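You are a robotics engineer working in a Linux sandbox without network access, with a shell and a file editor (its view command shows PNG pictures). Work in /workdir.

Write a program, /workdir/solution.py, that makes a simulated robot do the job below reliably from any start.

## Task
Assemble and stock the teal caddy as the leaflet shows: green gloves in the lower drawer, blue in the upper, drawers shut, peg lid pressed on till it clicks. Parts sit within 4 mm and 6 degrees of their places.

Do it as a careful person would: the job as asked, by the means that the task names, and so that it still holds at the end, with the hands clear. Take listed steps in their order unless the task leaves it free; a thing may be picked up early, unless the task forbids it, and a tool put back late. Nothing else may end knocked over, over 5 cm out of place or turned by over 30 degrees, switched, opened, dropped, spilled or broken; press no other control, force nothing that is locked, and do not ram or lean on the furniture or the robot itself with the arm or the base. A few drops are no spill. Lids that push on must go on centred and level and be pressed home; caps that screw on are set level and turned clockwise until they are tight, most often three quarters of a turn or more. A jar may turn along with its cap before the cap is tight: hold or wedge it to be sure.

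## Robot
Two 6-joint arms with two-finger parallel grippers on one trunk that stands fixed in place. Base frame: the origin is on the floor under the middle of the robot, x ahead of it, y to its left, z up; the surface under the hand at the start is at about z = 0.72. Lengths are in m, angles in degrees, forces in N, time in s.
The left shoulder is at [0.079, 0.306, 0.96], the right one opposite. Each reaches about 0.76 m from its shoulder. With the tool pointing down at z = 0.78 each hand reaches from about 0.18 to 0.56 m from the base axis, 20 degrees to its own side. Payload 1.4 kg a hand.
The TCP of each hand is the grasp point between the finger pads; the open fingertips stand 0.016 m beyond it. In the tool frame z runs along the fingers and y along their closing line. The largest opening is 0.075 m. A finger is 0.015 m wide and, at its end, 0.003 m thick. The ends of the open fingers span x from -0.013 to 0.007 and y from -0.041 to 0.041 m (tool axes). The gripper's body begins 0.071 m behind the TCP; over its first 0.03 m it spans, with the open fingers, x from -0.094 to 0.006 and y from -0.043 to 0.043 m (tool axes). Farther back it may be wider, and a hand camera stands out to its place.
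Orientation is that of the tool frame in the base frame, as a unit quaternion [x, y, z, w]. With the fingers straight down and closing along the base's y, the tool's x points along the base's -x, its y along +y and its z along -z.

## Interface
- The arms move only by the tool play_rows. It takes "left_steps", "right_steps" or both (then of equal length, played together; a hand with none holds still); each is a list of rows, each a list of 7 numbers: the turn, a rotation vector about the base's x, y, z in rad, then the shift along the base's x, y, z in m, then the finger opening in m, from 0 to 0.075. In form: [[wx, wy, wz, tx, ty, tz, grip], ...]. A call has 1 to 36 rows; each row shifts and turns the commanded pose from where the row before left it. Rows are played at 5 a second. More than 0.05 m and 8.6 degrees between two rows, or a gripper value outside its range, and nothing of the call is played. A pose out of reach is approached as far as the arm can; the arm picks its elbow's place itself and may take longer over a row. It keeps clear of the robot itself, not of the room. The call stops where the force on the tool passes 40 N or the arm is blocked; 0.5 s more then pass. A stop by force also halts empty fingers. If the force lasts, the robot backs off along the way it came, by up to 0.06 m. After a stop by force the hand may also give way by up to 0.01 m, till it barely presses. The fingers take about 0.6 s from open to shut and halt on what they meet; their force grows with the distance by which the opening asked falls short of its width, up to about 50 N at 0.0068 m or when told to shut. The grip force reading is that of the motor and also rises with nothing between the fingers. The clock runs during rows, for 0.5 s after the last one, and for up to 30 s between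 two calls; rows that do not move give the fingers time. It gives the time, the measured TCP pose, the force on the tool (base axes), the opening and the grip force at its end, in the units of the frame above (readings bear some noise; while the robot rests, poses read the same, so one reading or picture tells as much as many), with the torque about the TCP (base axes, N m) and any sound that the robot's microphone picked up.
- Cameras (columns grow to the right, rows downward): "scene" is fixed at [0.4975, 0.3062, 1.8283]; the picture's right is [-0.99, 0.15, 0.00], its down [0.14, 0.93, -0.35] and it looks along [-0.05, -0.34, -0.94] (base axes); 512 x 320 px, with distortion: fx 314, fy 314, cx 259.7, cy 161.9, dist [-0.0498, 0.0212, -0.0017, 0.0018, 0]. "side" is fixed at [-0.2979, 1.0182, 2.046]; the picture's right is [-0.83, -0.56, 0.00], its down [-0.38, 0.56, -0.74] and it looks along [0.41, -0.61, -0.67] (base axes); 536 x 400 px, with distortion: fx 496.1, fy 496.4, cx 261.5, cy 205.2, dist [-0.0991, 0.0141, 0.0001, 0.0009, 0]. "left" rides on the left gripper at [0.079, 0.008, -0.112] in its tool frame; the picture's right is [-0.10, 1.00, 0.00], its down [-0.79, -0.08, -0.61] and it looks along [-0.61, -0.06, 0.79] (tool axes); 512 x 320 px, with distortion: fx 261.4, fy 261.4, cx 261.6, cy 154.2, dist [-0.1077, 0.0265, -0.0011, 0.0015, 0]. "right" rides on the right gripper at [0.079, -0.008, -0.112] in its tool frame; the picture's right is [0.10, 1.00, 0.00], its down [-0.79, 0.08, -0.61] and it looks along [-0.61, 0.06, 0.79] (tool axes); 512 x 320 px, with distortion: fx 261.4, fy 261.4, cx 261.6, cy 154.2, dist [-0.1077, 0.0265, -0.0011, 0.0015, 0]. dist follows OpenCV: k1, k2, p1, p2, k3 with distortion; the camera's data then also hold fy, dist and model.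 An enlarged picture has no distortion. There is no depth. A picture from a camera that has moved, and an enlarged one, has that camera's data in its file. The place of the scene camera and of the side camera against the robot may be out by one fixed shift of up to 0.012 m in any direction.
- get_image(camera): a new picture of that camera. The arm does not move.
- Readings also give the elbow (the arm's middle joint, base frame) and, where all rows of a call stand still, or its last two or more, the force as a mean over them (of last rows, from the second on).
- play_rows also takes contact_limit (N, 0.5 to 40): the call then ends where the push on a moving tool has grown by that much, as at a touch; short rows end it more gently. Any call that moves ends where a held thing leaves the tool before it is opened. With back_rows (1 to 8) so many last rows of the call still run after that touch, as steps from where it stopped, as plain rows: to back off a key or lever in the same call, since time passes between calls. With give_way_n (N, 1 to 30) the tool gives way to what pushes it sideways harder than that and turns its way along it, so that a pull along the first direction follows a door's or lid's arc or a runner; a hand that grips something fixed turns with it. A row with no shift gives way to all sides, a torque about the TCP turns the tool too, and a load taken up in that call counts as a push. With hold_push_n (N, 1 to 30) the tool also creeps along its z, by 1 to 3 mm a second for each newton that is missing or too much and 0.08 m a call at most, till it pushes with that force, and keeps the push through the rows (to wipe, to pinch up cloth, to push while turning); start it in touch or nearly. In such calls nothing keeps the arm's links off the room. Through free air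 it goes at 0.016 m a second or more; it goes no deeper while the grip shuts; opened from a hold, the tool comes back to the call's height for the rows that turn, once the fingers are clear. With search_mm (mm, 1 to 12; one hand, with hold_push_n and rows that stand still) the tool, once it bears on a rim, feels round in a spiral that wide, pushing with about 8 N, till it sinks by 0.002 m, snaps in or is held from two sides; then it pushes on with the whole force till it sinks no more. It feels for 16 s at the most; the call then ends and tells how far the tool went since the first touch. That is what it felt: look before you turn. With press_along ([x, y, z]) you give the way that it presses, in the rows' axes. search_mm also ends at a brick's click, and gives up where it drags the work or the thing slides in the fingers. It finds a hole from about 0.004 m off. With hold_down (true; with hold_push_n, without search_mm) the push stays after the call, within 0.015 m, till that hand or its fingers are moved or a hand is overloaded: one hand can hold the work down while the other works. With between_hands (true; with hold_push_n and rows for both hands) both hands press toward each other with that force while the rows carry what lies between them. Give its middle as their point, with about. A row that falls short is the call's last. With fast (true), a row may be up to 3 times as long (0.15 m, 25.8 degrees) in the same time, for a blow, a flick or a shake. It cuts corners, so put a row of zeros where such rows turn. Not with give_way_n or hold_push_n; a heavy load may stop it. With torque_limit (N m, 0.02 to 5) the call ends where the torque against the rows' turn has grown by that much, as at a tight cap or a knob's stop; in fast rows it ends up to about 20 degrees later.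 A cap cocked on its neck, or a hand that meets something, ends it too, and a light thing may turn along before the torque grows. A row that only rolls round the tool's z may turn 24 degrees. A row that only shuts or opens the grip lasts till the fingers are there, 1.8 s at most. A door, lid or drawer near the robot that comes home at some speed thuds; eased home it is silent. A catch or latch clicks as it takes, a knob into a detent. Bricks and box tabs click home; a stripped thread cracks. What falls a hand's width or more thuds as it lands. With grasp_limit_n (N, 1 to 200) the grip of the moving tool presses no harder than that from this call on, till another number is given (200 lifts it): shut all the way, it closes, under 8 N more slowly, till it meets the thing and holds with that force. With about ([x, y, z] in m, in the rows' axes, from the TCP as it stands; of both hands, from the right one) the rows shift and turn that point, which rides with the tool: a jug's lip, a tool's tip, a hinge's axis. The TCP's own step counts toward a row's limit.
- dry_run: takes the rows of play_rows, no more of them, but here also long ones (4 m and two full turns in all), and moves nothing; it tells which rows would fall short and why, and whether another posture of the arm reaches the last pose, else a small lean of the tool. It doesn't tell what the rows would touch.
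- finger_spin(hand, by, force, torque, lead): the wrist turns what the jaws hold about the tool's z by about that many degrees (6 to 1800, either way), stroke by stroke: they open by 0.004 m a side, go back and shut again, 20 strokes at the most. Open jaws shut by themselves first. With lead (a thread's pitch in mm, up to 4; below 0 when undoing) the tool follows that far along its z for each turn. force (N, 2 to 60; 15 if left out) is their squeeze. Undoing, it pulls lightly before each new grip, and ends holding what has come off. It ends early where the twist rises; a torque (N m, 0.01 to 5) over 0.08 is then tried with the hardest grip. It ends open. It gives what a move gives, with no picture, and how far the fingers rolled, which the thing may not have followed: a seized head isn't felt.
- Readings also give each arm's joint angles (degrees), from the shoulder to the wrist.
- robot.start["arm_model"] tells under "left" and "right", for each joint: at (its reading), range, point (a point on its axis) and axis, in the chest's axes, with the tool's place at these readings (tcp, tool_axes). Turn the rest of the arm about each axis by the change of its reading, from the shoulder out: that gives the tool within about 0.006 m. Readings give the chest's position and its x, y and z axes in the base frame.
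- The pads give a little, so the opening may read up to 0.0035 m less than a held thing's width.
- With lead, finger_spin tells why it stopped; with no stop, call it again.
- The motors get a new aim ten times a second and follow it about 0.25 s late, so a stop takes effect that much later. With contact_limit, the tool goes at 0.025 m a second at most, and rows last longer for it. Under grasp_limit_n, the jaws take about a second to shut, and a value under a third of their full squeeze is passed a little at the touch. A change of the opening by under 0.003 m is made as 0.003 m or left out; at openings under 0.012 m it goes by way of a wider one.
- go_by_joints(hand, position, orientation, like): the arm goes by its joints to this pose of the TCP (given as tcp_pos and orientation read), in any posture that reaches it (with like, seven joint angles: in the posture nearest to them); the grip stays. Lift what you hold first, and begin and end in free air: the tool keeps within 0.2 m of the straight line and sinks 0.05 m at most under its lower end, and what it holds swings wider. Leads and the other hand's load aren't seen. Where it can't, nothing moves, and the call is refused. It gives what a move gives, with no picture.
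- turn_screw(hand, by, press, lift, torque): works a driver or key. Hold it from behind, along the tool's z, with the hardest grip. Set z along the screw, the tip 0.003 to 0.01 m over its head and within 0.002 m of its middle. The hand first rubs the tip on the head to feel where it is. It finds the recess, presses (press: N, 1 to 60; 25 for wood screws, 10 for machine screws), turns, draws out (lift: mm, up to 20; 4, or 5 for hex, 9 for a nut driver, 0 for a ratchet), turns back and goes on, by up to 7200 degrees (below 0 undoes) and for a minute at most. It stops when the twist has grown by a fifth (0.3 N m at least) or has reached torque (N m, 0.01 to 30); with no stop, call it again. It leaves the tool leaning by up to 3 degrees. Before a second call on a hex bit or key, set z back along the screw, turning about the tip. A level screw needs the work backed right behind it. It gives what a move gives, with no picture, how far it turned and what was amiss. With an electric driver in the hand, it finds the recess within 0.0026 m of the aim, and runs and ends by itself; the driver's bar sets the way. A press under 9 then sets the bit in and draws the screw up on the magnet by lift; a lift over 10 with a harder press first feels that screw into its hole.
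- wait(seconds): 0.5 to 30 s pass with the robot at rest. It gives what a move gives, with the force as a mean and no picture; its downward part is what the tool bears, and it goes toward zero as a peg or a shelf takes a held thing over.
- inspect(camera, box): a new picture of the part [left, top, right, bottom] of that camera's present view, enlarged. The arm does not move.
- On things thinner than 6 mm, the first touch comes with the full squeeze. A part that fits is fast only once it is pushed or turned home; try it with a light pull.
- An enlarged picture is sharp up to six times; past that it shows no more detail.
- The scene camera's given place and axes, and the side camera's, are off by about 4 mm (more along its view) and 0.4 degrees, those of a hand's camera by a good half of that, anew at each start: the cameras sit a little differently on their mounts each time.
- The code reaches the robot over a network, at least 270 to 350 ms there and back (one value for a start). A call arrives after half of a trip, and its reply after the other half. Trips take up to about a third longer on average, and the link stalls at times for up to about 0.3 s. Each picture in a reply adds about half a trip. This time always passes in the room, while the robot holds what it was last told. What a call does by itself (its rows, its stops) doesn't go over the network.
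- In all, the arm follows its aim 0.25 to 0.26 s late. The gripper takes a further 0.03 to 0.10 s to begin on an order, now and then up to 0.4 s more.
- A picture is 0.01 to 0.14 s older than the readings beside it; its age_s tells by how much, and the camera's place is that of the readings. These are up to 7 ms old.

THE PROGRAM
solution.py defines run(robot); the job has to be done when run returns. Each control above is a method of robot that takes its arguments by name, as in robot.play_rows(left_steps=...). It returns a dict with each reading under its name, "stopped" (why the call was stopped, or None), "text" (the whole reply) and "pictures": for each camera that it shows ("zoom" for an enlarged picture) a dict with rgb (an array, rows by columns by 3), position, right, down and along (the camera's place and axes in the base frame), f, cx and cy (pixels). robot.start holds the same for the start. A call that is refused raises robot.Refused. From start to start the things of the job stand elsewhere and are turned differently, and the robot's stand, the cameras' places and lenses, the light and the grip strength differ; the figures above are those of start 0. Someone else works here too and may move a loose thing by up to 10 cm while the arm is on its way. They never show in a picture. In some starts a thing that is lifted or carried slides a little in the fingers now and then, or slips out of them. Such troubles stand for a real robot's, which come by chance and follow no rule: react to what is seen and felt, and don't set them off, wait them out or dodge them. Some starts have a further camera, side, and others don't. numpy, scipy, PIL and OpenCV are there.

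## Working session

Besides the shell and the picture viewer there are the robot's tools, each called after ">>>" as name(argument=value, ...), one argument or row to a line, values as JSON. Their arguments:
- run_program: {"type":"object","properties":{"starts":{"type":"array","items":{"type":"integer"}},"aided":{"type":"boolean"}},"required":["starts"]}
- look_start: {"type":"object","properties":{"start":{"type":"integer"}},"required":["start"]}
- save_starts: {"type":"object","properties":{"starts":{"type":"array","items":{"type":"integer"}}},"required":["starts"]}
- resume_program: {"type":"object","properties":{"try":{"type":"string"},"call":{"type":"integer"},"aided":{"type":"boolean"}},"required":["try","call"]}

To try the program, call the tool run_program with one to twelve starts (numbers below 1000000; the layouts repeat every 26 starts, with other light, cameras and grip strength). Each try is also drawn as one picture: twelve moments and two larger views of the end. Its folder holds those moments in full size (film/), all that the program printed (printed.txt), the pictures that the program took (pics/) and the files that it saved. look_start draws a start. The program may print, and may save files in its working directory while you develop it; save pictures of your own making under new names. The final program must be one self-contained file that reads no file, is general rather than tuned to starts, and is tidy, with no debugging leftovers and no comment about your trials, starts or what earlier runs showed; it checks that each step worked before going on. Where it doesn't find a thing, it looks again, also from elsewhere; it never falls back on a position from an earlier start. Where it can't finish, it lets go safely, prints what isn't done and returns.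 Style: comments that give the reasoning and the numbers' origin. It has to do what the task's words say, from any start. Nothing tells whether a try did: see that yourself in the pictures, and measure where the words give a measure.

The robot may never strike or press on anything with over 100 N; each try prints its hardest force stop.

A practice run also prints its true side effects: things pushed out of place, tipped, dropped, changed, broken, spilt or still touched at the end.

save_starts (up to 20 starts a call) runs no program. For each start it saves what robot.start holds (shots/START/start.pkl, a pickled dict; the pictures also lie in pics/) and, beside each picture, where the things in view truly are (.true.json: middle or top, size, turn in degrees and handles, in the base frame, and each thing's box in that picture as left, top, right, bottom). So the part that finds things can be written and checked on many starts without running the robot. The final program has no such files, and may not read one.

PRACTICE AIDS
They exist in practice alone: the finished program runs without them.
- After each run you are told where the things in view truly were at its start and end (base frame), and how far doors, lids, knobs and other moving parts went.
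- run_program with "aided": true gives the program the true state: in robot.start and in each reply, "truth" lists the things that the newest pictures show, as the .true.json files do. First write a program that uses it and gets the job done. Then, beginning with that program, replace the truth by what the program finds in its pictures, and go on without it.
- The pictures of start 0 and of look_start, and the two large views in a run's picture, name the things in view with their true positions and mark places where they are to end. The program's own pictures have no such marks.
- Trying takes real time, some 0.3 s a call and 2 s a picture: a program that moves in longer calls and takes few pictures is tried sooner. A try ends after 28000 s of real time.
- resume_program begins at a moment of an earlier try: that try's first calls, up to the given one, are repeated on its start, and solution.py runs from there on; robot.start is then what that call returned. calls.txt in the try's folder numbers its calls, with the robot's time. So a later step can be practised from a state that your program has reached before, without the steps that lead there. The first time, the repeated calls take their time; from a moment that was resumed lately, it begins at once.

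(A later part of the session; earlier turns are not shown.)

```bash
cd /workdir && cat src/vision.py src/belief.py
```

```text
# ---------------------------------------------------------------- pictures and the edges in them

def camera_pose(data):
    R = Rotation.from_matrix(np.array([data['right'], data['down'], data['along']], float).T).as_matrix()
    return pose(R, data['position'])


def tones(rgb):
    """Log brightness and two log colour ratios: light and colour cast only shift these."""
    L = np.log(np.maximum(rgb, 0) + 12.0)
    return np.stack([L.mean(-1), L[..., 0] - L[..., 1], L[..., 2] - L[..., 1]], -1)


def is_clear(step):
    """Whether a step in tone is large enough for its sign to hold in any light."""
    return np.abs(step).max(-1, initial=0) > 0.25


def likeness(change, step):
    """How well a measured change of tone fits an expected step, from 0 to 1."""
    hue = (step[..., 1:] ** 2).sum(-1)
    by_hue = (change[..., 1:] * step[..., 1:]).sum(-1) / np.maximum(0.35 * hue, 1e-6)
    by_light = np.where(is_clear(step), change[..., 0] * np.sign(step[..., 0]) / 0.12,
                        np.minimum(np.abs(change[..., 0]) / 0.2, 0.5))
    colourless = np.clip(1.5 - np.hypot(change[..., 1], change[..., 2]) / 0.3, 0.1, 1)
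    return np.clip(np.where(hue > 0.09, by_hue, colourless * np.minimum(by_light, 1)), 0, 1)


class Picture:
    """One picture with its lens; the camera's place is a node of the belief, so that it can be fitted."""

    def __init__(self, data, node):
        self.node = node
        self.raw = data  #dev
        self.rgb = cv2.GaussianBlur(np.asarray(data['rgb'], np.float32), (0, 0), 0.8)
        self.size = np.array(self.rgb.shape[1::-1])
        self.f = np.array([data['f'], data.get('fy', data['f'])])
        self.centre = np.array([data['cx'], data['cy']])
        self.dist = np.array(data.get('dist', np.zeros(5)), float)
        self.changes, self.maps = {}, {}
        self.unclaimed = np.ones(self.rgb.shape[:2], np.float32)

    def lens(self, X):
        """Pixels of points in the camera's frame."""
        flat = X[..., :2] / np.maximum(X[..., 2:], 1e-3)
        if not self.dist.any():
            return flat * self.f + self.centre
        x, y = flat.T
        k1, k2, p1, p2, k3 = self.dist
        r2 = np.minimum(x * x + y * y, 2.5)
        s = 1 + r2 * (k1 + r2 * (k2 + r2 * k3))
        bent = [x * s + 2 * p1 * x * y + p2 * (r2 + 2 * x * x), y * s + p1 * (r2 + 2 * y * y) + 2 * p2 * x * y]
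        return np.array(bent).T * self.f + self.centre

    def project(self, X):
        return self.lens(apply(inv(self.node.world()), X))

    def inside(self, uv, margin):
        return ((uv > margin) & (uv < self.size - 1 - margin)).all(-1)

    def shows(self, thing):
        """False where a thing surely lies outside the picture."""
        X = apply(inv(self.node.world()) @ thing.world(), np.vstack([s.corners for s in thing.solids]))
        uv = self.lens(X)
        return X[:, 2].max() > 0 and (uv.max(0) > 0).all() and (uv.min(0) < self.size).all()

    def box_round(self, X):
        """The part of the picture that holds these points, for an enlargement of five times at the most."""
        uv = np.clip(self.project(X), 0, self.size)
        half = self.size / 2 * np.clip((np.ptp(uv, axis=0) / self.size).max(), 0.2, 1)
        middle = np.clip((uv.min(0) + uv.max(0)) / 2, half, self.size - half)
        return np.r_[middle - half, middle + half].astype(int).tolist()

    def at(self, uv):
        return cv2.remap(self.rgb, np.asarray(uv, np.float32), None, cv2.INTER_LINEAR, borderMode=cv2.BORDER_REPLICATE)

    def claim(self, outline):
        """Edges that belong to a known thing are poor evidence for another."""
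        for u, v in np.round(outline.uv).astype(int).tolist():
            cv2.circle(self.unclaimed, (u, v), 2, 0.4, -1)

    def edge_map(self, step, normal, slack):
        """For every second pixel, how well an edge with about this step and direction fits within slack of them."""
        way = int(round(math.atan2(normal[1], normal[0]) * 8 / math.pi)) % 16
        kind = np.r_[0, np.round(step[1:] * 3) / 3] if np.hypot(*step[1:]) > 0.3 else np.r_[np.sign(step[0]), 0, 0]
        if way >= 8:
            way, kind = way - 8, -kind
        if way not in self.changes:
            grid = np.dstack(np.meshgrid(*(np.arange(0, n, 2) for n in self.size)))
            across = 1.5 * np.array([math.cos(way * math.pi / 8), math.sin(way * math.pi / 8)])
            self.changes[way] = tones(self.at(grid + across)) - tones(self.at(grid - across))
        key = (way, slack, *kind)
        if key not in self.maps:
            fits = (255 * likeness(0.6 * self.changes[way], kind.astype(np.float32))).astype(np.uint8)
            wide = cv2.dilate(fits, cv2.getStructuringElement(cv2.MORPH_ELLIPSE, (2 * slack + 1,) * 2))
            self.maps[key] = cv2.blur(wide, (3, 3))
        return self.maps[key]


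def cast(eye, rays, things):
    """What unit rays from the eye meet first: its distance, colour and normal, and the thing's index."""
    with np.errstate(divide='ignore', invalid='ignore'):
        depth = np.where(rays[:, 2] < 0, (TRAY_Z - 0.006 - eye[2]) / rays[:, 2], np.inf)
        colour = np.tile(np.array(TABLE, float), (len(rays), 1))
        normal = np.tile([0.0, 0.0, 1.0], (len(rays), 1))
        which = np.full(len(rays), -1)
        for k, thing in enumerate(things):
            T = thing.world()
            origin, D = apply(inv(T), eye), rays @ T[:3, :3]
            balls = np.array([s.ball for s in thing.solids])
            middles = balls[:, :3] - origin
            passing = np.maximum(middles @ D.T, 0) ** 2 > ((middles ** 2).sum(1) - balls[:, 3] ** 2)[:, None]
            for j in np.flatnonzero(passing.any(1)):
                s, near = thing.solids[j], np.flatnonzero(passing[j])
                slope = s.normals @ D[near].T
                t = (s.offsets - s.normals @ origin)[:, None] / slope
                enter = np.where(slope < 0, t, -np.inf)
                t0, t1 = enter.max(0), np.where(slope >= 0, t, np.inf).min(0)
                hit = (t0 < t1) & (t0 > 0) & (t0 < depth[near])
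                i = near[hit]
                depth[i], colour[i], which[i] = t0[hit], s.colour, k
                normal[i] = s.normals[enter[:, hit].argmax(0)] @ T[:3, :3].T
    return depth, colour, normal, which


class Outline:
    """Points on those edges of a thing that a picture should show, with the step in tone across each."""

    def __init__(self, picture, thing, scene, spacing=6.0):
        self.picture, self.thing = picture, thing
        camera, T = picture.node.world(), thing.world()
        eye = camera[:3, 3]
        ends = []
        for s in thing.solids:
            facing = (s.normals @ apply(inv(T), eye) > s.offsets)[s.edge_faces]
            ends.append(s.edges[((facing[:, 0] != facing[:, 1]) | (facing.all(1) & s.crease)) & s.sharp])
        ends = np.concatenate(ends)
        span = np.linalg.norm(picture.project(apply(T, ends[:, 0])) - picture.project(apply(T, ends[:, 1])), axis=1)
        # Edges shorter than the spacing get a point by turns.
        count = np.clip(np.floor(span / spacing + np.arange(len(span)) * 0.618 % 1), 0, 300).astype(int)
        edge = np.repeat(np.arange(len(ends)), count)
        share = (np.arange(len(edge)) - np.repeat(np.cumsum(count) - count, count) + 0.5) / count[edge]
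        along = ends[edge, 1] - ends[edge, 0]
        P = ends[edge, 0] + share[:, None] * along
        X = apply(T, P)
        uv = picture.project(X)
        keep = picture.inside(uv, 4) & ((X - eye) @ camera[:3, 2] > 0.02)
        P, X, uv, along, edge = P[keep], X[keep], uv[keep], along[keep] @ T[:3, :3].T, edge[keep]
        unit = lambda v: v / np.maximum(np.linalg.norm(v, axis=1), 1e-12)[:, None]
        tangent = unit(picture.project(X + 1e-4 * unit(along)) - uv)
        rays, distance = unit(X - eye), np.linalg.norm(X - eye, axis=1)
        side = unit(np.cross(rays, along)) * 1.2 / picture.f[0]
        rays = np.array([rays, rays - side, rays + side])
        met = cast(eye, rays.reshape(-1, 3), [thing] + [t for t in scene if t is not thing])
        depth, colour, normal, which = (a.reshape((3, len(P)) + a.shape[1:]) for a in met)
        # Light comes from above: an upright face shows about 0.65 as bright as a level one.
        tone = tones(colour[1:] * (0.65 + 0.35 * normal[1:, :, 2:]))
        step = tone[1] - tone[0]
        folded = (normal[1] * normal[2]).sum(1) < 0.9
        depth = np.minimum(depth, 9)
        jumps = np.abs(depth[1] - depth[2]) > 0.008
        # Inside corners lie in soft shadow, so a step in brightness alone can't be counted on there.
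        hollow = ~jumps & (((depth[1, :, None] * rays[1] - depth[2, :, None] * rays[2]) * normal[2]).sum(1) > 1e-5)
        step[hollow, 0] = np.clip(step[hollow, 0], -0.2, 0.2)
        unhidden = (depth[0] > distance - 0.0005) & (np.minimum(depth[1], depth[2]) > distance - 0.03)
        keep = unhidden & (folded | jumps | (np.abs(step).max(1, initial=0) > 0.1)) & (which[1:] == 0).any(0)
        self.points, self.uv, self.step, self.tangent = P[keep], uv[keep], step[keep], tangent[keep]
        self.normal = self.tangent @ np.array([[0.0, 1.0], [-1.0, 0.0]])
        self.clear = is_clear(self.step)
        # All points of an edge share its error in the model, so together they count as one measurement of it.
        self.shared = np.bincount(edge[keep])[edge[keep]] * (thing.blur * picture.f[0] / distance[keep]) ** 2

    def measure(self, reach):
        """Looks this many pixels to both sides of each point for steps like the expected one."""
        offsets = np.arange(-reach - 2, reach + 3.0)
        line = self.uv[:, None] + offsets[:, None] * self.normal[:, None]
        profile = sum(self.picture.at(line + k * self.tangent[:, None]) for k in (-2, -1, 0, 1, 2)) / 5
        slope = np.linalg.norm(profile[:, 2:] - profile[:, :-2], axis=2)
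        before, here, after = slope[:, :-2], slope[:, 1:-1], slope[:, 2:]
        peak = (here >= before) & (here > after) & self.picture.inside(line[:, 2:-2], 1)
        tone = tones(profile)
        self.found = offsets[2:-2] + peak * 0.5 * (before - after) / np.minimum(before - 2 * here + after, -1e-6)
        self.quality = peak * likeness(tone[:, 4:] - tone[:, :-4], self.step[:, None]) * here / (here + 6.0)

    def match(self, spread):
        """Each point's distance (px) to its likeliest step, and the weight that this deserves."""
        moved = ((self.picture.project(apply(self.thing.world(), self.points)) - self.uv) * self.normal).sum(1)
        gap = self.found - moved[:, None]
        weight = self.quality / (1 + (gap / spread) ** 2) ** 2
        best = np.arange(len(gap)), weight.argmax(1)
        return gap[best], weight[best]

    def slopes(self):
        """How far each point moves across its edge (px) with a twist of the thing about the base's origin."""
        camera = self.picture.node.world()
        X = apply(self.thing.world(), self.points)
        C = apply(inv(camera), X)
        n = self.normal * self.picture.f
        g = (np.c_[n, -(n * C[:, :2]).sum(1) / C[:, 2]] / C[:, 2:]) @ camera[:3, :3].T
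        return np.c_[g, np.cross(X, g)]

    def hits(self):
        """For each clear edge point, how surely it lies on a fitting step."""
        return np.minimum(self.match(2.0)[1][self.clear] / 0.4, 1)


# ---------------------------------------------------------------- what is believed about places

def spreads(mm, degrees):
    """Standard deviations of a twist, from those along and about the three axes."""
    return np.r_[np.broadcast_to(mm, 3) / 1000.0, np.radians(np.broadcast_to(degrees, 3))]


class Node:
    """A frame that hangs on a parent frame, or on the base. Its error is a twist in its own axes."""

    def __init__(self, local, parent=None, solids=(), blur=0.0005):
        self.local, self.parent, self.solids, self.blur = local, parent, list(solids), blur
        self.slot = None

    def world(self):
        return self.local if self.parent is None else self.parent.world() @ self.local

    def state(self):
        return self.local, self.parent

    def restore(self, state):
        self.local, self.parent = state

    def nudge(self, change):
        self.local = nudged(self.local, change)

    def slopes(self):
        return adjoint(self.world())


class Belief:
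    """The nodes with the joint covariance of their errors: an iterated Kalman filter whose measurements are edges."""

    def __init__(self):
        self.nodes, self.P = [], np.zeros((0, 0))

    def add(self, node, spread):
        node.slot = slice(len(self.P), len(self.P) + len(spread))
        self.nodes.append(node)
        self.P = np.pad(self.P, (0, len(spread)))
        self.loosen(node, spread)
        return node

    def loosen(self, node, spread, frame=None):
        """Adds doubt about a node, along its own axes or those of a frame given in them."""
        root = np.diag(spread) if frame is None else adjoint(frame) * spread
        self.P[node.slot, node.slot] += root @ root.T

    def put(self, node, local, parent, spread, frame=None):
        """Sets a node's place anew, whatever was believed of it before."""
        node.local, node.parent = local, parent
        self.P[node.slot], self.P[:, node.slot] = 0, 0
        self.loosen(node, spread, frame)

    def slopes(self, node):
        """The twist of the node about the base's origin for each error in the belief."""
        A = np.zeros((6, len(self.P)))
        while node is not None:
            A[:, node.slot] = node.slopes()
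            node = node.parent
        return A

    def rehang(self, node, parent):
        """Gives a node another parent and leaves it where it is."""
        T = node.world()
        F = np.eye(len(self.P))
        F[node.slot] = adjoint(inv(T)) @ (self.slopes(node) - self.slopes(parent))
        node.local, node.parent = (T if parent is None else inv(parent.world()) @ T), parent
        self.P = F @ self.P @ F.T

    def nudge(self, change):
        for node in self.nodes:
            if np.abs(change[node.slot]).max() > 1e-6:
                node.nudge(change[node.slot])

    def save(self):
        return [node.state() for node in self.nodes], self.P.copy()

    def restore(self, saved):
        for node, state in zip(self.nodes, saved[0]):
            node.restore(state)
        self.P = saved[1].copy()

    def outlines(self, pictures, things, scene):
        return [o for o in (Outline(p, t, scene) for p in pictures for t in things if p.shows(t)) if len(o.points) >= 4]

    def relative(self, outline):
        return self.slopes(outline.thing) - self.slopes(outline.picture.node)

    def doubts(self, outlines):
        """The belief's three main errors for these outlines, one spread each, and how many pixels each moves them."""
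        root = np.linalg.cholesky(self.P)
        J = np.vstack([o.slopes() @ self.relative(o) for o in outlines]) @ root
        squares, ways = np.linalg.eigh(J.T @ J)
        # An edge shows only the part of a shift that runs across it: half of it, in the mean of squares.
        return ways.T[:-4:-1] @ root.T, np.sqrt(2 * np.abs(squares[:-4:-1]) / len(J))

    def fit(self, pictures, things, scene, reaches, start=None):
        """Moves the nodes till the things' edges lie on those in the pictures; tells each thing's hits."""
        prior = np.linalg.inv(self.P)
        total = np.zeros(len(prior)) if start is None else start.copy()
        self.nudge(total)
        for reach in reaches:
            outlines = self.outlines(pictures, things, scene)
            links = [self.relative(o) for o in outlines]
            for o in outlines:
                o.measure(reach)
            for spread in reach * np.array([0.8, 0.55, 0.4, 0.35]):
                H, b = prior.copy(), -prior @ total
                for o, A in zip(outlines, links):
                    gap, weight = o.match(spread)
                    J = o.slopes()
                    weighed = J.T * weight / (max(1.2, spread) ** 2 + o.shared)
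                    H += A.T @ (weighed @ J) @ A
                    b += A.T @ (weighed @ gap)
                change = np.linalg.solve(H, b)
                self.nudge(change)
                total += change
        self.P = np.linalg.inv(H)
        self.P = (self.P + self.P.T) / 2
        return {t: np.concatenate([[]] + [o.hits() for o in outlines if o.thing is t]) for t in things}

    def register(self, pictures, things, scene):
        """Fits things as widely as the doubt about them calls for. A poor fit leaves the belief as it was."""
        outlines = self.outlines(pictures, things, scene)
        if not outlines:
            return {}
        things = list(dict.fromkeys(o.thing for o in outlines))
        ways, sizes = self.doubts(outlines)
        reaches = [r for r in (18, 10, 5) if r < 4 * np.linalg.norm(sizes)] + [3]
        # Beyond about 8 px a fit may settle on the wrong edges, so it is also begun from either side.
        starts = sorted(itertools.product(*[(0, 1.3, -1.3) if size > 6 else (0,) for size in sizes]), key=np.linalg.norm)
        saved, best = self.save(), (-1.0,)
        for start in starts[:19]:
            self.restore(saved)
            hits = self.fit(pictures, things, scene, reaches, np.array(start) @ ways)
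            best = max(best, (support(*hits.values()), hits, self.save()), key=lambda result: result[0])
            if best[0] > 0.72:
                break
        self.restore(best[2] if best[0] > SEEN else saved)
        return best[1]


# Right fits find 0.6 to 0.9 of their edge points, wrong ones mostly under 0.4.
SEEN = 0.45


def support(*hits):
    """The share of expected edge points that were found; a handful of points proves little."""
    return float(sum(np.sum(h) for h in hits) / (sum(len(h) for h in hits) + 4))


def candidates(picture, thing, scene, places, stances):
    """Tries a thing at all these places (4 mm apart) in all these stances; gives the likeliest poses, best first."""
    camera = inv(picture.node.world())
    places = places[picture.inside(picture.project(places), 0)]
    if not len(places):
        return []
    middle = places[np.linalg.norm(places - places.mean(0), axis=1).argmin()]
    slack = int(np.clip(round(0.001 * picture.f[0] / apply(camera, middle)[2]), 1, 3))
    found = []
    for stance in stances:
        model = Node(pose(None, middle) @ stance, None, thing.solids)
        o = Outline(picture, model, scene, 4.0)
        probes = np.random.default_rng(0).permutation(np.flatnonzero(o.clear))[:60]
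        if len(probes) < 8:
            continue
        left, score = apply(camera, places), np.zeros(len(places))
        for k, i in enumerate(probes):
            uv = picture.lens(left + camera[:3, :3] @ apply(stance, o.points[i]))
            u, v = np.clip(uv + 1, 0, picture.size - 1).astype(int).T
            score += picture.edge_map(o.step[i], o.normal[i], slack)[v // 2, u // 2] * picture.unclaimed[v, u]
            if k in (7, 19):
                best = np.argsort(-score)[:max(len(score) // 6, 50)]
                left, score = left[best], score[best]
        found += [(score[i] / 255 / len(probes), pose(None, apply(inv(camera), left[i])) @ stance)
                  for i in np.argsort(-score)[:12]]
    chosen = []
    for score, T in sorted(found, key=lambda pair: -pair[0]):
        if score > 0.3 and all(apart(T, other)[0] > 10 or apart(T, other)[1] > 25 for other in chosen):
            chosen.append(T)
            if len(chosen) == 6:
                break
    return chosen
```

```bash
cd /workdir && cat src/arm.py src/plan.py
```

```text
# ---------------------------------------------------------------- an arm

class Joints(Node):
    """The arm from its foot to its tool. Its errors: each joint's zero, and how far each yields under its load."""

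    def __init__(self, chain, foot):
        super().__init__(np.eye(4), foot)
        self.chain, self.home, self.error = chain, foot.local.copy(), np.zeros(12)
        self.read(chain.at)

    def load(self, q):
        """Gravity's torque on the joints (N m) for rough link masses; only its pattern over postures matters."""
        T, P, A = self.chain.links(q)
        places = np.array([P[1], (P[1] + P[2]) / 2, (P[2] + P[3]) / 2, P[3], P[5], apply(T, [-0.04, 0, -0.11])])
        weights = np.outer([0, 1.3, 1.0, 0.45, 0.35, 0.7], [0, 0, -9.81])
        return np.array([np.cross(places[i:] - P[i], weights[i:]).sum(0) @ A[i] for i in range(6)])

    def read(self, q):
        self.q, self.torque = q, self.load(q)
        self.restore(self.error)

    def state(self):
        return self.error

    def restore(self, state):
        self.error = state
        T, self.points, self.axes = self.chain.links(self.q + self.offsets(self.torque))
        self.local = inv(self.home) @ T

    def offsets(self, torque):
        return self.error[:6] + self.error[6:] * torque

    def nudge(self, change):
        self.restore(self.error + change)

    def slopes(self):
        J = adjoint(self.parent.world() @ inv(self.home)) @ np.c_[np.cross(self.points, self.axes), self.axes].T
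        return np.c_[J, J * self.torque]


def between(A, B, share):
    return pose(rot(share * rotvec(B[:3, :3] @ A[:3, :3].T)) @ A[:3, :3], A[:3, 3] + share * (B[:3, 3] - A[:3, 3]))


def line(A, B, pace):
    """Poses from A (left out) to B, at most pace mm apart; a degree counts as 4 mm, about the hand's length."""
    mm, degrees = apart(A, B)
    n = max(1, math.ceil(max(mm, 4 * degrees) / pace))
    return [between(A, B, (k + 1) / n) for k in range(n)]


class Arm:
    """Moves one hand to true poses, through what is believed about its errors."""

    # Half the dead zone that friction gives each joint, from the lag between command and reading.
    PLAY = np.radians([0.12, 0.22, 0.22, 0.2, 0.2, 0.12])
    # What the joints' errors leave unexplained; it changes with the posture.
    DRIFT = spreads(1.0, 0.2)
    # The motors' torque for each radian that a joint is held back (N m), from force readings against a fixed thing.
    STIFFNESS = np.array([80, 80, 80, 10, 10, 10])
    OPEN = 0.075

    def __init__(self, robot, belief, hand):
        self.robot, self.belief, self.hand = robot, belief, hand
        start = robot.start
        self.chain = Chain(start['arm_model'][hand], pose(np.array(start['chest axes']).T, start['chest position']))
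        self.mount = inv(self.chain.tool) @ camera_pose(start['pictures'][hand])
        self.foot = belief.add(Node(pose(None, self.chain.point[0])), spreads(5, 0.4))
        self.joints = belief.add(Joints(self.chain, self.foot), np.radians([2.5] * 6 + [0.01, 0.1, 0.3, 0.5, 0.5, 0.01]))
        self.tool = belief.add(Node(np.eye(4), self.joints, hand_shape(self.OPEN), 0.0007), self.DRIFT)
        self.camera = belief.add(Node(self.mount, self.tool), spreads(2.5, 0.25))
        self.view = Picture(start['pictures'][hand], self.camera)
        self.back = wrist_shape(1000 * self.mount[1, 3])
        self.command, self.aim = self.chain.tool, self.chain.at
        self.way, self.bias = np.zeros(6), np.zeros(6)
        self.opening = self.grip = start[hand + '_opening']
        self.held = self.source = self.width = self.reply = None
        self.calibrated = self.parked = False
        self.skins = {}

    def skin(self, opening):
        """Points all over the hand at this opening."""
        key = round(opening, 3)
        if key not in self.skins:
            self.skins[key] = np.vstack([skin(hand_shape(key)[1:] + self.back[1:], 0.005),
                                         skin(hand_shape(key)[:1] + self.back[:1], 0.012)])
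        return self.skins[key]

    def bones(self, T):
        """Points along the arm and the hand's camera with the tool at T."""
        P = self.chain.links(self.chain.inverse(T)[0][0])[1]
        joints = np.vstack([P[[1, 2, 3, 5]], apply(T, [(-0.04, 0, -0.09), (0, 0, -0.02), self.mount[:3, 3]])])
        return np.vstack([np.linspace(a, b, 6) for a, b in zip(joints, joints[1:])])

    def note(self, T):
        """Takes in a reading of the tool's pose."""
        q = self.chain.inverse(T)[0][0]
        moved = np.linalg.norm(q - self.joints.q)
        self.joints.read(q)
        if moved > 0.003:
            kept, slot = math.exp(-moved / 0.6), self.tool.slot
            self.tool.local = between(np.eye(4), self.tool.local, kept)
            self.belief.P[slot] *= kept
            self.belief.P[:, slot] *= kept
            self.belief.loosen(self.tool, np.hypot(self.DRIFT * math.sqrt(1 - kept ** 2), spreads(0.25, 0.04)))

    def picture(self, points=None):
        """The camera's whole view, or the part round these points enlarged."""
        if points is None:
            data = self.robot.get_image(camera=self.hand)['pictures'][self.hand]
        else:
            data = self.robot.inspect(camera=self.hand, box=self.view.box_round(points))['pictures']['zoom']
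        self.note(camera_pose(data) @ inv(self.mount))
        return Picture(data, self.camera)

    def solve(self, poses, exact=True):
        """The joint readings at which the tool truly has these poses, and the elbow's bend there."""
        q, bend = self.chain.inverse(self.joints.home @ inv(self.foot.local) @ np.array(poses) @ inv(self.tool.local))
        torques = np.array([self.joints.load(each) for each in q]) if exact else self.joints.torque
        return q - self.joints.offsets(torques), bend

    def ease(self, poses):
        """0 where a pose is barely reached, 1 where elbow, joint ranges and trunk leave plenty of room."""
        q, bend = self.solve(poses, False)
        margin = np.minimum(q - self.chain.range[:, 0], self.chain.range[:, 1] - q).min(1)
        # The robot keeps the hand's camera clear of its shoulders and the beam under them; these limits are dry_run's.
        x, _, z = self.chain.carry(q, self.mount[:3, 3]).T
        ahead = x - np.interp(z, (0.9, 0.95), (0.197, 0.16))
        return np.min([(np.degrees(bend) - 14) / 28, (np.degrees(margin) - 2) / 12, ahead / 0.015], 0, initial=1)

    def follow(self, angles, free=True, **options):
        """Plays rows that lead the joints through these readings. Only in free air is the lag learnt."""
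        rows = []
        for q in angles:
            self.way = np.clip(self.way + 2 * (q - self.aim) / self.PLAY, -1, 1)
            self.aim = q
            goal = self.chain.forward(q + self.bias + self.PLAY * self.way)
            for T in line(self.command, goal, 34):
                rows.append([*rotvec(T[:3, :3] @ self.command[:3, :3].T), *(T[:3, 3] - self.command[:3, 3]), self.grip])
                self.command = T
        for first in range(0, len(rows), 36):
            amiss = self.play(rows[first:first + 36], **options)
            if amiss:
                return amiss
        if free:
            self.bias += 0.8 * np.clip(self.aim - self.joints.q, -0.02, 0.02)
            self.aim = self.joints.q
        return None

    def play(self, rows, **options):
        """Tells why the rows were stopped or fell short, if they did."""
        self.reply = self.robot.play_rows(**{self.hand + '_steps': np.array(rows, float).tolist()}, **options)
        reading = pose(Rotation.from_quat(self.reply[self.hand + '_orientation']).as_matrix(), self.reply[self.hand + '_tcp_pos'])
        self.note(reading)
        self.opening = self.reply[self.hand + '_opening']
        self.tool.solids = hand_shape(self.opening)
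        tell(self)  #dev
        amiss = self.reply['stopped'] or next((self.reply[key] for key in self.reply if 'out of reach' in key), None)
        if amiss:
            # The robot goes on from the pose that it got to.
            self.command, self.aim, self.way = reading, self.joints.q, np.zeros(6)
        return amiss

    def move(self, *goals, pace=10, **options):
        """Straight from goal to goal, pace mm a row."""
        poses, self.parked = [self.tool.world()], False
        for goal in goals:
            poses += line(poses[-1], goal, pace)
        return self.follow(self.solve(poses[1:])[0], **options)

    def settle(self, goal, within, tries=3):
        """Moves till the tool is within so many mm of the goal, as far as friction lets it."""
        for _ in range(tries):
            mm, degrees = apart(self.tool.world(), goal)
            if max(mm, 2 * degrees) < within or self.move(goal, pace=4):
                break

    def haul(self, goal):
        """Moves a load that drags. The lag that it causes is learnt, and forgotten at the end to leave no strain."""
        bias = self.bias.copy()
        self.settle(goal, 2.0, 6)
        self.bias = bias
        self.follow([self.joints.q], free=False)

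    def press(self, force):
        """Pushes on what the tool touches with this force (N, base axes), eases off and tells what was heard.

        The wrist is eight times softer than the elbow, so a straight command would push sideways as well.
        """
        q = self.joints.q
        T, points, axes = self.chain.links(q)
        lag = np.cross(axes, T[:3, 3] - points) @ force / self.STIFFNESS
        self.follow([q + share * lag for share in np.sin(np.linspace(0, math.pi, 21)[1:]) ** 2], free=False)
        return self.reply.get('heard') or ''

    def set_grip(self, opening, **options):
        self.grip = float(np.clip(opening, 0, self.OPEN))
        self.play([[0] * 6 + [self.grip]] * 2, **options)

    def is_holding(self):
        """The pads give, so the opening reads up to 3.5 mm less than a held part is wide."""
        return max(self.width - 0.0045, 0.001) < self.opening < self.width + 0.003

    def release(self):
        """Openings under 12 mm are only reached by way of a wider one."""
        self.set_grip(max(self.width + 0.007, 0.013))


# ---------------------------------------------------------------- room for the hand, and choice of grasp

class Relief:
    """The height of everything on the tray in 1 mm cells, also grown by several gaps.

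    A pose that clears it can be reached and left straight from above.
    """

    GAPS = (0, 2, 4, 7, 14)

    def __init__(self, things, tray):
        self.origin, self.shape = tray.world()[:2, 3] - (0.45, 0.65), (900, 1300)
        self.height = np.full(self.shape, TRAY_Z, np.float32)
        for T, solids in [(tray.world(), SHAPES['beyond'])] + [(t.world(), t.solids) for t in things]:
            for s in solids:
                self.add(T, s)
        self.grown = {}

    def add(self, T, solid):
        V = apply(T, solid.corners)
        cells = np.clip(np.round((V[:, :2] - self.origin) * 1000), 0, np.array(self.shape) - 1).astype(np.int32)
        low = cells.min(0)
        mask = np.zeros(cells.max(0) - low + 1, np.uint8)
        cv2.fillConvexPoly(mask, cv2.convexHull(np.ascontiguousarray((cells - low)[:, ::-1])), 1)
        ij = np.argwhere(mask) + low
        N = solid.normals @ T[:3, :3].T
        offsets, up = solid.offsets + N @ T[:3, 3], N[:, 2] > 0.3
        z = ((offsets[up] - (ij / 1000 + self.origin) @ N[up, :2].T) / N[up, 2]).min(1, initial=V[:, 2].max())
        self.height[tuple(ij.T)] = np.maximum(self.height[tuple(ij.T)], z)

    def rise(self, poses, points, gap):
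        """How far each pose of these points has to rise to keep this gap (mm); below 0 where it has more."""
        if gap not in self.grown:
            disc = cv2.getStructuringElement(cv2.MORPH_ELLIPSE, (2 * gap + 1,) * 2)
            self.grown[gap] = cv2.dilate(self.height, disc) + np.float32(gap / 1000)
        poses, points, rises = np.array(poses, np.float32), points.astype(np.float32), [np.zeros(0)]
        for first in range(0, len(poses), 100):
            T = poses[first:first + 100]
            X = T[:, :3, :3] @ points.T + T[:, :3, 3:]
            i, j = (np.clip(((X[:, k] - np.float32(self.origin[k])) * 1000 + 0.5).astype(np.int32), 0, self.shape[k] - 1)
                    for k in (0, 1))
            rises.append((self.grown[gap][i, j] - X[:, 2]).max(1))
        return np.concatenate(rises)

    def room(self, poses, points):
        """A mark for the gap that each pose keeps: below 0 where it collides, 1 from 7 mm on."""
        marks, left = np.full(len(poses), -1.0), np.arange(len(poses))
        for gap, mark in zip(self.GAPS, (0.1, 0.55, 0.9, 1.0)):
            left = left[self.rise(poses[left], points, gap) < 0]
            marks[left] = mark
        return marks


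def pinches(width, azimuths, tilts, places, cost=lambda *place: 0.0):
    """Grasps of an upright part: the tool's pose in the part's frame, the width (m) and a cost.

    The places are the TCP's (forward, up) in mm. A steep tool sees more, so lean costs a little.
    """
    return [(turn(z=azimuth) @ shift(x, 0, z) @ aim(0, tilt), width / 1000, tilt / 400 + cost(x, z))
            for x, z in places for azimuth in azimuths for tilt in tilts]


ALL_ROUND, EITHER_END, TILTS = range(0, 360, 10), (0, 180), range(10, 61, 5)
GRASPS = dict(
    long=pinches(4, [0], TILTS, [(x, 55) for x in range(-55, 1, 5)], lambda x, z: abs(x) / 500),
    short=pinches(4, [0], TILTS, [(x, 42) for x in range(-25, 6, 10)], lambda x, z: abs(x + 5) / 300),
    drawer=pinches(9.4, [0], TILTS, itertools.product((-90, -92, -94, -96), (26, 29, 32)), lambda x, z: (z - x) / 100),
    green=pinches(55, EITHER_END, TILTS, itertools.product((-45, -35, -25), (18, 22)), lambda x, z: (z - x) / 500),
    lid=pinches(22, ALL_ROUND, TILTS, [(0, 33)]),
    tape=pinches(49, ALL_ROUND, TILTS, [(0, 19)]),
    red=pinches(56, EITHER_END, TILTS, [(-3, 68), (-3, 74)], lambda x, z: z / 200),
    pink=pinches(22, ALL_ROUND, TILTS, [(0, 106)]),
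    brown=pinches(19, ALL_ROUND, TILTS, [(0, 74)]),
    yellow=pinches(39, ALL_ROUND, TILTS, [(0, 74)]),
    purple=pinches(34, ALL_ROUND, TILTS, [(0, 68)]),
    caddy=[(shift(0, 26.5, 0) @ G, width, cost) for G, width, cost in
           pinches(3, [0], TILTS, [(x, 96) for x in range(-60, 1, 15)], lambda x, z: abs(x) / 300)])
GRASPS['blue'] = GRASPS['green']


def approach_opening(width):
    """9 mm to spare on either side, as far as the hand opens."""
    return min(width + 0.018, Arm.OPEN)


def worth(*marks):
    """The worst mark decides; the others break ties."""
    return np.min(marks, 0) + 0.1 * np.sum(marks, 0)


class Choice:
    """The grasps by which one arm can pick a part up where it is now."""

    def __init__(self, arm, part, relief):
        self.arm, self.part = arm, part
        G, widths, costs = (np.array(column) for column in zip(*GRASPS[part.kind]))
        picks = part.world() @ G
        marks = np.minimum(arm.ease(picks), arm.ease(shift(0, 0, 60) @ picks))
        rooms = np.full(len(G), -1.0)
        for width in set(widths):
            i = np.flatnonzero((marks > 0) & (widths == width))
            rooms[i] = relief.room(picks[i], arm.skin(approach_opening(width)))
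        good = rooms > 0
        self.grasps, self.widths, self.costs = G[good], widths[good], costs[good] - costs.min()
        self.eases, self.rooms = marks[good], rooms[good]

    def placings(self, ways):
        """For each way (poses that the part goes through) and each grasp: the tool's poses, and the ease of the worst."""
        tools = np.array(ways)[:, None] @ self.grasps[None, :, None]
        return tools, self.arm.ease(tools).reshape(tools.shape[:3]).min(2)

    def best(self, ways, costs, relief):
        """The best pair of way and grasp, as (worth, way's index, grasp, width)."""
        best = (-9.0, None, None, None)
        if not len(self.grasps):
            return best
        tools, eases = self.placings(ways)
        costs = np.add.outer(costs, self.costs)
        hoped = worth(*np.broadcast_arrays(eases, self.eases, self.rooms, 1.0)) - costs
        for k in np.argsort(-hoped, None)[:3000]:
            i, j = np.unravel_index(k, hoped.shape)
            if hoped[i, j] <= best[0]:
                break
            room = relief.room(tools[i, j], self.arm.skin(self.widths[j] + 0.005)).min()
            value = worth(eases[i, j], self.eases[j], self.rooms[j], room) - costs[i, j]
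            if min(room, eases[i, j]) > 0 and value > best[0]:
                best = (value, i, self.grasps[j], self.widths[j])
        return best
```

```bash
cd /workdir && cat src/bench.py
```

```text
# ---------------------------------------------------------------- finding things and handling them

class Trouble(Exception):
    """Something did not go as planned; another attempt may mend it."""


class Thing(Node):
    def __init__(self, kind):
        super().__init__(np.eye(4), None, SHAPES[kind], 0.003 if kind == 'tray' else 0.0005)
        self.kind, self.holder = kind, None
        corners = np.vstack([s.corners for s in self.solids])
        self.low, self.high = corners.min(0), corners.max(0)
        self.round = YAWS.get(kind) == [0]

    def slack(self, mm=30, degrees=20):
        """Doubt about a thing that stands: it stays level and at its height, and a round one has no turn to tell."""
        return spreads([mm, mm, 0.15], [0.07, 0.07, 0.01 if self.round else degrees])

    def skin(self):
        return skin(self.solids, 0.004)


def mosaic(tiles):
    """One picture from enlarged parts of the same view."""
    f = tiles[0]['f']
    spans = [(np.array([[0, 0], t['rgb'].shape[1::-1]]) - (t['cx'], t['cy'])) * f / t['f'] for t in tiles]
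    low, high = np.min(spans, (0, 1)), np.max(spans, (0, 1))
    rgb = np.zeros(np.r_[(high - low)[::-1], 3].astype(int), np.uint8)
    for tile, span in zip(tiles, spans):
        M = np.c_[np.eye(2) * f / tile['f'], span[0] - low]
        cv2.warpAffine(np.asarray(tile['rgb'], np.uint8), M, rgb.shape[1::-1], rgb, cv2.INTER_LINEAR, cv2.BORDER_TRANSPARENT)
    return dict(rgb=rgb, f=f, cx=-low[0], cy=-low[1])


def grid(T, x, y):
    """Places 4 mm apart, up to x and y mm from the middle of T."""
    return apply(T, np.array(np.meshgrid(np.arange(-x, x, 4), np.arange(-y, y, 4), [0])).reshape(3, -1).T / 1000)


# What lies on the tray, coloured and large things first, with the turns (degrees) in which each looks different.
YAWS = dict(caddy=range(0, 360, 4), green=range(-90, 90, 9), blue=range(-90, 90, 9), red=range(-90, 90, 10),
            tape=[0], pink=[0], yellow=[0], purple=[0], brown=[0],
            drawer=range(0, 360, 6), lid=range(-90, 90, 6), long=range(-88, 90, 4), short=range(-90, 90, 9))
COUNTS, PLATES = dict(drawer=2, short=3), ('long', 'short')
# With fewer edge points than this in view, a thing counts as hidden.
TELLING = 20


class Bench:
    """The tray with what stands on it, and the two arms that work there."""

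    def __init__(self, robot):
        self.robot, self.belief = robot, Belief()
        self.overhead = self.belief.add(Node(camera_pose(robot.start['pictures']['scene'])), spreads(8, 0.4))
        self.arms = [Arm(robot, self.belief, hand) for hand in ('left', 'right')]
        self.tray = self.new('tray')
        self.tray.local = pose(None, (0.55, 0, TRAY_Z))
        self.things, self.missing = [], [self.new(kind) for kind in YAWS for _ in range(COUNTS.get(kind, 1))]
        self.caddy = self.missing[0]
        self.watcher = None

    def new(self, kind):
        thing = Thing(kind)
        return self.belief.add(thing, thing.slack())

    def scene(self):
        return [self.tray] + self.things + [arm.tool for arm in self.arms]

    def standing(self):
        return [t for t in self.things if all(t is not arm.held for arm in self.arms)]

    def loose(self):
        """What stands on the tray itself."""
        return [t for t in self.things if t.parent is None and t.kind in YAWS]

    def relief(self, *without):
        return Relief([self.tray] + [t for t in self.standing() if t not in without and t.parent not in without], self.tray)

    # ---- looking from above

    def sightings(self, picture, thing, places, stances):
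        """Where a thing might stand: its pose, and the pixels of its edges with their hits. The belief stays as it is."""
        saved, found = self.belief.save(), []
        for T in candidates(picture, thing, [self.tray] if thing is not self.tray else [], places, stances):
            self.belief.put(thing, T, None, thing.slack())
            self.belief.fit([picture], [thing], self.scene(), (6, 4))
            for o in self.belief.outlines([picture], [thing], self.scene()):
                o.measure(3)
                found.append((thing.kind, thing.world(), tuple(o.uv[o.clear].astype(int).T[::-1]), o.hits()))
            self.belief.restore(saved)
        return found

    def adopt(self, picture, thing, T):
        self.belief.put(thing, T, None, thing.slack())
        self.belief.fit([picture], [thing], self.scene(), (4, 3))
        picture.claim(Outline(picture, thing, self.scene(), 2))

    def vacant(self, places):
        """Those of the places on which nothing stands."""
        for t in self.loose():
            X = apply(inv(t.world()), places)
            places = places[~((X > t.low - 0.008) & (X < t.high + 0.008))[:, :2].all(1)]
        return places

    def find_tray(self):
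        self.use()
        for _ in range(3):
            self.view = Picture(self.robot.get_image(camera='scene')['pictures']['scene'], self.overhead)
            found = self.sightings(self.view, self.tray, grid(pose(None, (0.55, 0, TRAY_Z)), 200, 300),
                                   [turn(z=yaw) for yaw in range(-30, 31, 2)])
            score, T = max([(SEEN, None)] + [(support(hits), T) for _, T, _, hits in found], key=lambda pair: pair[0])
            if T is not None:
                return self.adopt(self.view, self.tray, T)
        raise Trouble('the parts tray is not seen')

    def overview(self):
        """The tray from the scene camera, in tiles enlarged three times: about a pixel a millimetre."""
        self.use()
        uv = self.view.project(apply(self.tray.world(), list(itertools.product((-0.2, 0.2), (-0.4, 0.4), (0, 0.1)))))
        low, high, size = np.maximum(uv.min(0), 0), np.minimum(uv.max(0), self.view.size), self.view.size // 3
        corners = [np.linspace(min(a, b - s), b - s, math.ceil((b - a) / (0.93 * s))) for a, b, s in zip(low, high, size)]
        boxes = [np.r_[corner, corner + size].astype(int).tolist() for corner in itertools.product(*corners)]
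        return Picture(mosaic([self.robot.inspect(camera='scene', box=b)['pictures']['zoom'] for b in boxes]), self.overhead)

    def lose(self, thing):
        self.things.remove(thing)
        self.missing.append(thing)

    def survey(self):
        """Checks that everything is where it is believed to be, and searches the tray for what is not."""
        picture = self.overview()
        for thing in self.loose():
            self.belief.loosen(thing, thing.slack(2, 1))
        hits = self.belief.register([picture], [self.tray] + self.standing(), self.scene())
        for thing in self.loose():
            if support(hits.get(thing, [])) < SEEN:
                note('lost', thing.kind, support(hits.get(thing, [])))  #dev
                self.lose(thing)
        for thing in [self.tray] + self.standing():
            if thing.parent not in self.missing:
                picture.claim(Outline(picture, thing, self.scene(), 2))
        # A drawer's wall looks like a divider, so the sighting that explains the most edges is taken first.
        for least in 0.58, 0.52, SEEN:
            places = self.vacant(grid(self.tray.world(), 185, 385))
            found = [s for thing in {t.kind: t for t in self.missing}.values()
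                     for s in self.sightings(picture, thing, places, [turn(z=yaw) for yaw in YAWS[thing.kind]])]
            while found:
                shares = [hits * picture.unclaimed[pixels] for _, _, pixels, hits in found]
                k = np.argmax([np.sum(hits - SEEN) for hits in shares])
                score, (kind, T) = support(shares[k]), found.pop(k)[:2]
                thing = next((t for t in self.missing if t.kind == kind), None)
                if score > least and thing and len(self.vacant(T[None, :3, 3])):
                    self.adopt(picture, thing, T)
                    note('found', kind, score, thing.world()[:2, 3] * 1000, heading(T))  #dev
                    self.missing.remove(thing)
                    self.things.append(thing)
                    if kind in PLATES and thing.holder is None:
                        holder = thing.holder = self.new(kind + '_holder')
                        self.belief.put(holder, np.eye(4), thing, spreads([1, 0.3, 0.1], 0.3))
                        self.belief.rehang(holder, None)
                        self.things.append(holder)
        show(self, picture, 'survey')  #dev

    # ---- looking with a hand's camera

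    def look(self, arm, *wanted):
        """Fits the fingers, then what stands, then what is held. Raises Trouble if a wanted thing isn't where it should show."""
        pictures, scene, held = [arm.picture()], self.scene(), arm.held
        hits = self.belief.register(pictures, [arm.tool], scene)
        if self.watcher and wanted and wanted[0].parent:
            part = wanted[0]
            pictures.append(self.watcher.picture(apply(part.world(), list(itertools.product(
                *zip(part.low - (0.03, 0.03, 0.05), part.high + (0.03, 0.03, 0.015)))))))
        for thing in wanted:
            if thing.parent is None:
                self.belief.loosen(thing, thing.slack(1.5, 1))
        hits.update(self.belief.register(pictures, self.standing(), scene))
        if held and (len(pictures) > 1 or held.kind not in PLATES):
            # The pads fix a held thing across their faces; along them it may have slid or swung.
            self.belief.loosen(held, spreads([3, 0.1, 3], [0.1, 5, 0.1]), inv(held.local))
            hits.update(self.belief.register(pictures, [held], scene))
        show(self, pictures, arm.hand, hits)  #dev
        for thing in wanted:
            if len(hits.get(thing, [])) >= TELLING and support(hits[thing]) < SEEN:
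                raise Trouble(f'the {thing.kind} is not where it was')
        return hits

    def watch(self, worker, part, T, tools):
        """A hand's camera can't tell a held part's depth, so the other hand is set to see it from the side, near pose T."""
        arm = self.arms[worker is self.arms[0]]
        scene = [Node(T, None, part.solids), Node(tools[-1], None, hand_shape(0.01) + worker.back), self.caddy]
        points = apply(T, np.random.default_rng(0).permutation(part.skin())[:100])
        bones = np.vstack([worker.bones(tool) for tool in tools])

        def merit(view):
            eye = apply(view, arm.mount[:3, 3])
            rays = (points - eye) / np.linalg.norm(points - eye, axis=1)[:, None]
            gap = np.linalg.norm(arm.bones(view)[:, None] - bones, axis=2).min()
            # Hands and links are up to 0.11 m thick; a view 30 degrees off the worker's own is good enough.
            return min(np.mean(cast(eye, rays, scene)[3] == 0), (gap - 0.12) / 0.05, 2 * abs(rays.mean(0) @ tools[-1][:3, 1]))

        # At a tilt of 68 degrees less its elevation the camera has the part in view below the fingers.
        views = np.array([pose(None, points.mean(0)) @ turn(z=azimuth) @ turn(y=elevation) @ shift(-distance, 0, 0) @ turn(y=-elevation)
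                          @ aim(0, 68 - elevation) @ pose(None, -arm.mount[:3, 3]) for azimuth in range(-90, 91, 10)
                          for elevation in (36, 44, 52) for distance in (340, 400, 460)])
        views = views[arm.ease(views) > 0.3]
        merits = [merit(view) for view in views]
        if self.watcher is not arm or merit(arm.tool.world()) < max(merits) - 0.15:
            self.use(arm)
            self.travel(arm, views[np.argmax(merits)])
            self.look(arm)
        self.watcher = arm
        note('watch', merit(arm.tool.world()), max(merits), arm.tool.world()[:3, 3] * 1000)  #dev

    def calibrate(self, arm):
        """A few looks at the tray from well above it teach the belief the arm's errors."""
        side = 1 if arm.hand == 'left' else -1
        for x, y, z, azimuth, tilt in (-110, 180, 230, 0, 5), (-90, 130, 200, -35, 20), (-60, 200, 190, 20, 30), (-110, 90, 190, 0, 12):
            spot = apply(self.tray.world(), (x / 1000, side * y / 1000, z / 1000))
            self.travel(arm, pose(None, spot) @ aim(side * azimuth, tilt))
            self.look(arm)
        arm.calibrated = True

    # ---- moving

    def use(self, *arms):
        """Arms that aren't needed wait beside the trunk, out of the way and out of the scene camera's view."""
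        for arm in self.arms:
            if arm not in arms and not arm.parked:
                side = 1 if arm.hand == 'left' else -1
                self.travel(arm, pose(None, (0.2, side * 0.45, 0.96)) @ aim(side * 45, 10))
                arm.parked, self.watcher = True, None
        for arm in arms:
            if arm and not arm.calibrated:
                self.calibrate(arm)

    def body(self, arm):
        """Points all over the hand and what it holds, in the tool's frame."""
        points = arm.skin(max(arm.grip, arm.opening))
        return np.vstack([points, apply(arm.held.local, arm.held.skin())]) if arm.held else points

    def route(self, arm, goal):
        """Poses that pass over everything, along the arc that the joints describe or, where that is better, inside it."""
        start, relief, body = arm.tool.world(), self.relief(), self.body(arm)
        a, b = arm.chain.inverse([start, goal])[0]
        shares = np.linspace(0, 1, 3 + int(np.abs(b - a).max() / 0.03))
        arc = [start] + [arm.chain.forward(a + (b - a) * s) for s in shares[1:-1]] + [goal]
        routes = []
        for inward in 0, 25, 50, 90:
            poses = [shift(-inward * math.sin(math.pi * s), 0, 0) @ T for s, T in zip(shares, arc)]
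            rises = np.maximum(relief.rise(poses, body, 14) + 0.008, 0)
            rises = np.max([rises, np.r_[rises[1:], 0], np.r_[0, rises[:-1]]], 0)
            rises = np.minimum(np.maximum.accumulate(rises), np.maximum.accumulate(rises[::-1])[::-1])
            poses = [shift(0, 0, 1000 * rise) @ T for rise, T in zip(rises, poses)]
            routes.append((rises.max() + inward / 4000 + np.clip(0.1 - arm.ease(poses), 0, 1).mean(), poses))
        return min(routes, key=lambda route: route[0])[1]

    def travel(self, arm, goal):
        """Up, across and down."""
        start, poses = arm.tool.world(), self.route(arm, goal)
        note('  route top', 1000 * max(T[2, 3] for T in poses), 'ease', arm.ease(poses).min())  #dev
        # Each corner is named twice, so that the lagging arm doesn't cut it.
        up, down = line(start, poses[0], 14), line(poses[-1], goal, 12)
        self.go(arm, *up, *poses[:-1:3], poses[-1], poses[-1], *down, pace=34)

    def go(self, arm, *goals, **options):
        if max(apart(arm.tool.world(), T)[0] for T in goals) > 0.3 or len(goals) > 1:
            stopped = arm.move(*goals, **options)
            if stopped:
                raise Trouble(f'the {arm.hand} arm was stopped: {stopped}')

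    def seize(self, arm, part, grasp, width):
        """Comes down on a part in steps, looking at each, and shuts the fingers on it."""
        arm.grip = approach_opening(width)
        self.travel(arm, shift(0, 0, 45) @ part.world() @ grasp)
        self.look(arm, part)
        self.go(arm, shift(0, 0, 20) @ part.world() @ grasp, pace=7)
        self.look(arm, part)
        self.go(arm, part.world() @ grasp, pace=5)
        arm.settle(part.world() @ grasp, 1.8)
        arm.set_grip(0, grasp_limit_n=SQUEEZE.get(part.kind, 200))
        arm.width = width
        if not arm.is_holding():
            raise Trouble(f'the fingers shut to {1000 * arm.opening:.1f} mm on the {part.kind}')

    def pick(self, arm, part, grasp, width):
        self.seize(arm, part, grasp, width)
        arm.held, arm.source = part, part.world()
        # The pads centre and square the part; along their faces it lies as the hand happened to meet it.
        slack = twist_between(part.world() @ grasp, arm.tool.world()) * (1, 0, 1, 0, 1, 0)
        self.belief.put(part, inv(nudged(grasp, slack)), arm.tool, spreads([2, 0.3, 2], [0.5, 2, 0.5]), grasp)

    def let_go(self, arm, parent):
        part, arm.held = arm.held, None
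        self.belief.rehang(part, parent)
        self.belief.loosen(part, spreads(1.5, 1.5))
        arm.release()

    def slide(self, place):
        """Pulls the caddy over the tray by its middle wall. It is turned at that end of the way where it is to stand askew."""
        caddy = self.caddy
        square, askew = sorted((caddy.world(), place), key=lambda T: abs(heading(T)))
        legs = [pose(square[:3, :3], askew[:3, 3]), place]
        _, _, grasp, width, arm = max(((*Choice(arm, caddy, self.relief()).best([legs], [0], self.relief(caddy)), arm)
                                       for arm in self.arms), key=lambda option: option[0])
        if grasp is None:
            raise Trouble('neither arm can slide the caddy')
        note('slide', arm.hand, caddy.world()[:2, 3] * 1000, heading(caddy.world()), 'to', place[:2, 3] * 1000, heading(place), 'at', grasp[0, 3] * 1000, 'tilt', math.degrees(math.acos(-grasp[2, 2])))  #dev
        self.use(arm)
        self.seize(arm, caddy, grasp, width)
        for leg in legs:
            for _ in range(3):
                mm, degrees = apart(caddy.world(), leg)
                if mm < 3.5 and degrees < 1.2:
                    break
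                hold = inv(caddy.world()) @ arm.tool.world()
                arm.haul(leg @ hold)
                moved = arm.tool.world() @ inv(hold)
                self.belief.put(caddy, pose(None, (*moved[:2, 3], TRAY_Z)) @ turn(z=heading(moved)), None, caddy.slack(4, 2))
                self.look(arm, caddy)
                note('  caddy', tw(leg, caddy.world()), 'guess', tw(caddy.world(), moved), true_of('caddy'))  #dev
        arm.release()
        self.go(arm, shift(0, 0, 35) @ arm.tool.world(), pace=6)
        self.look(arm, caddy)
        note('slid', tw(place, caddy.world()), true_of('caddy'), out=True)  #dev


# Things that may give in a grip are held with this many newtons; all others with the full squeeze.
SQUEEZE = dict(green=20, blue=20, red=20, purple=20, yellow=25, tape=25, pink=30, brown=30)
```

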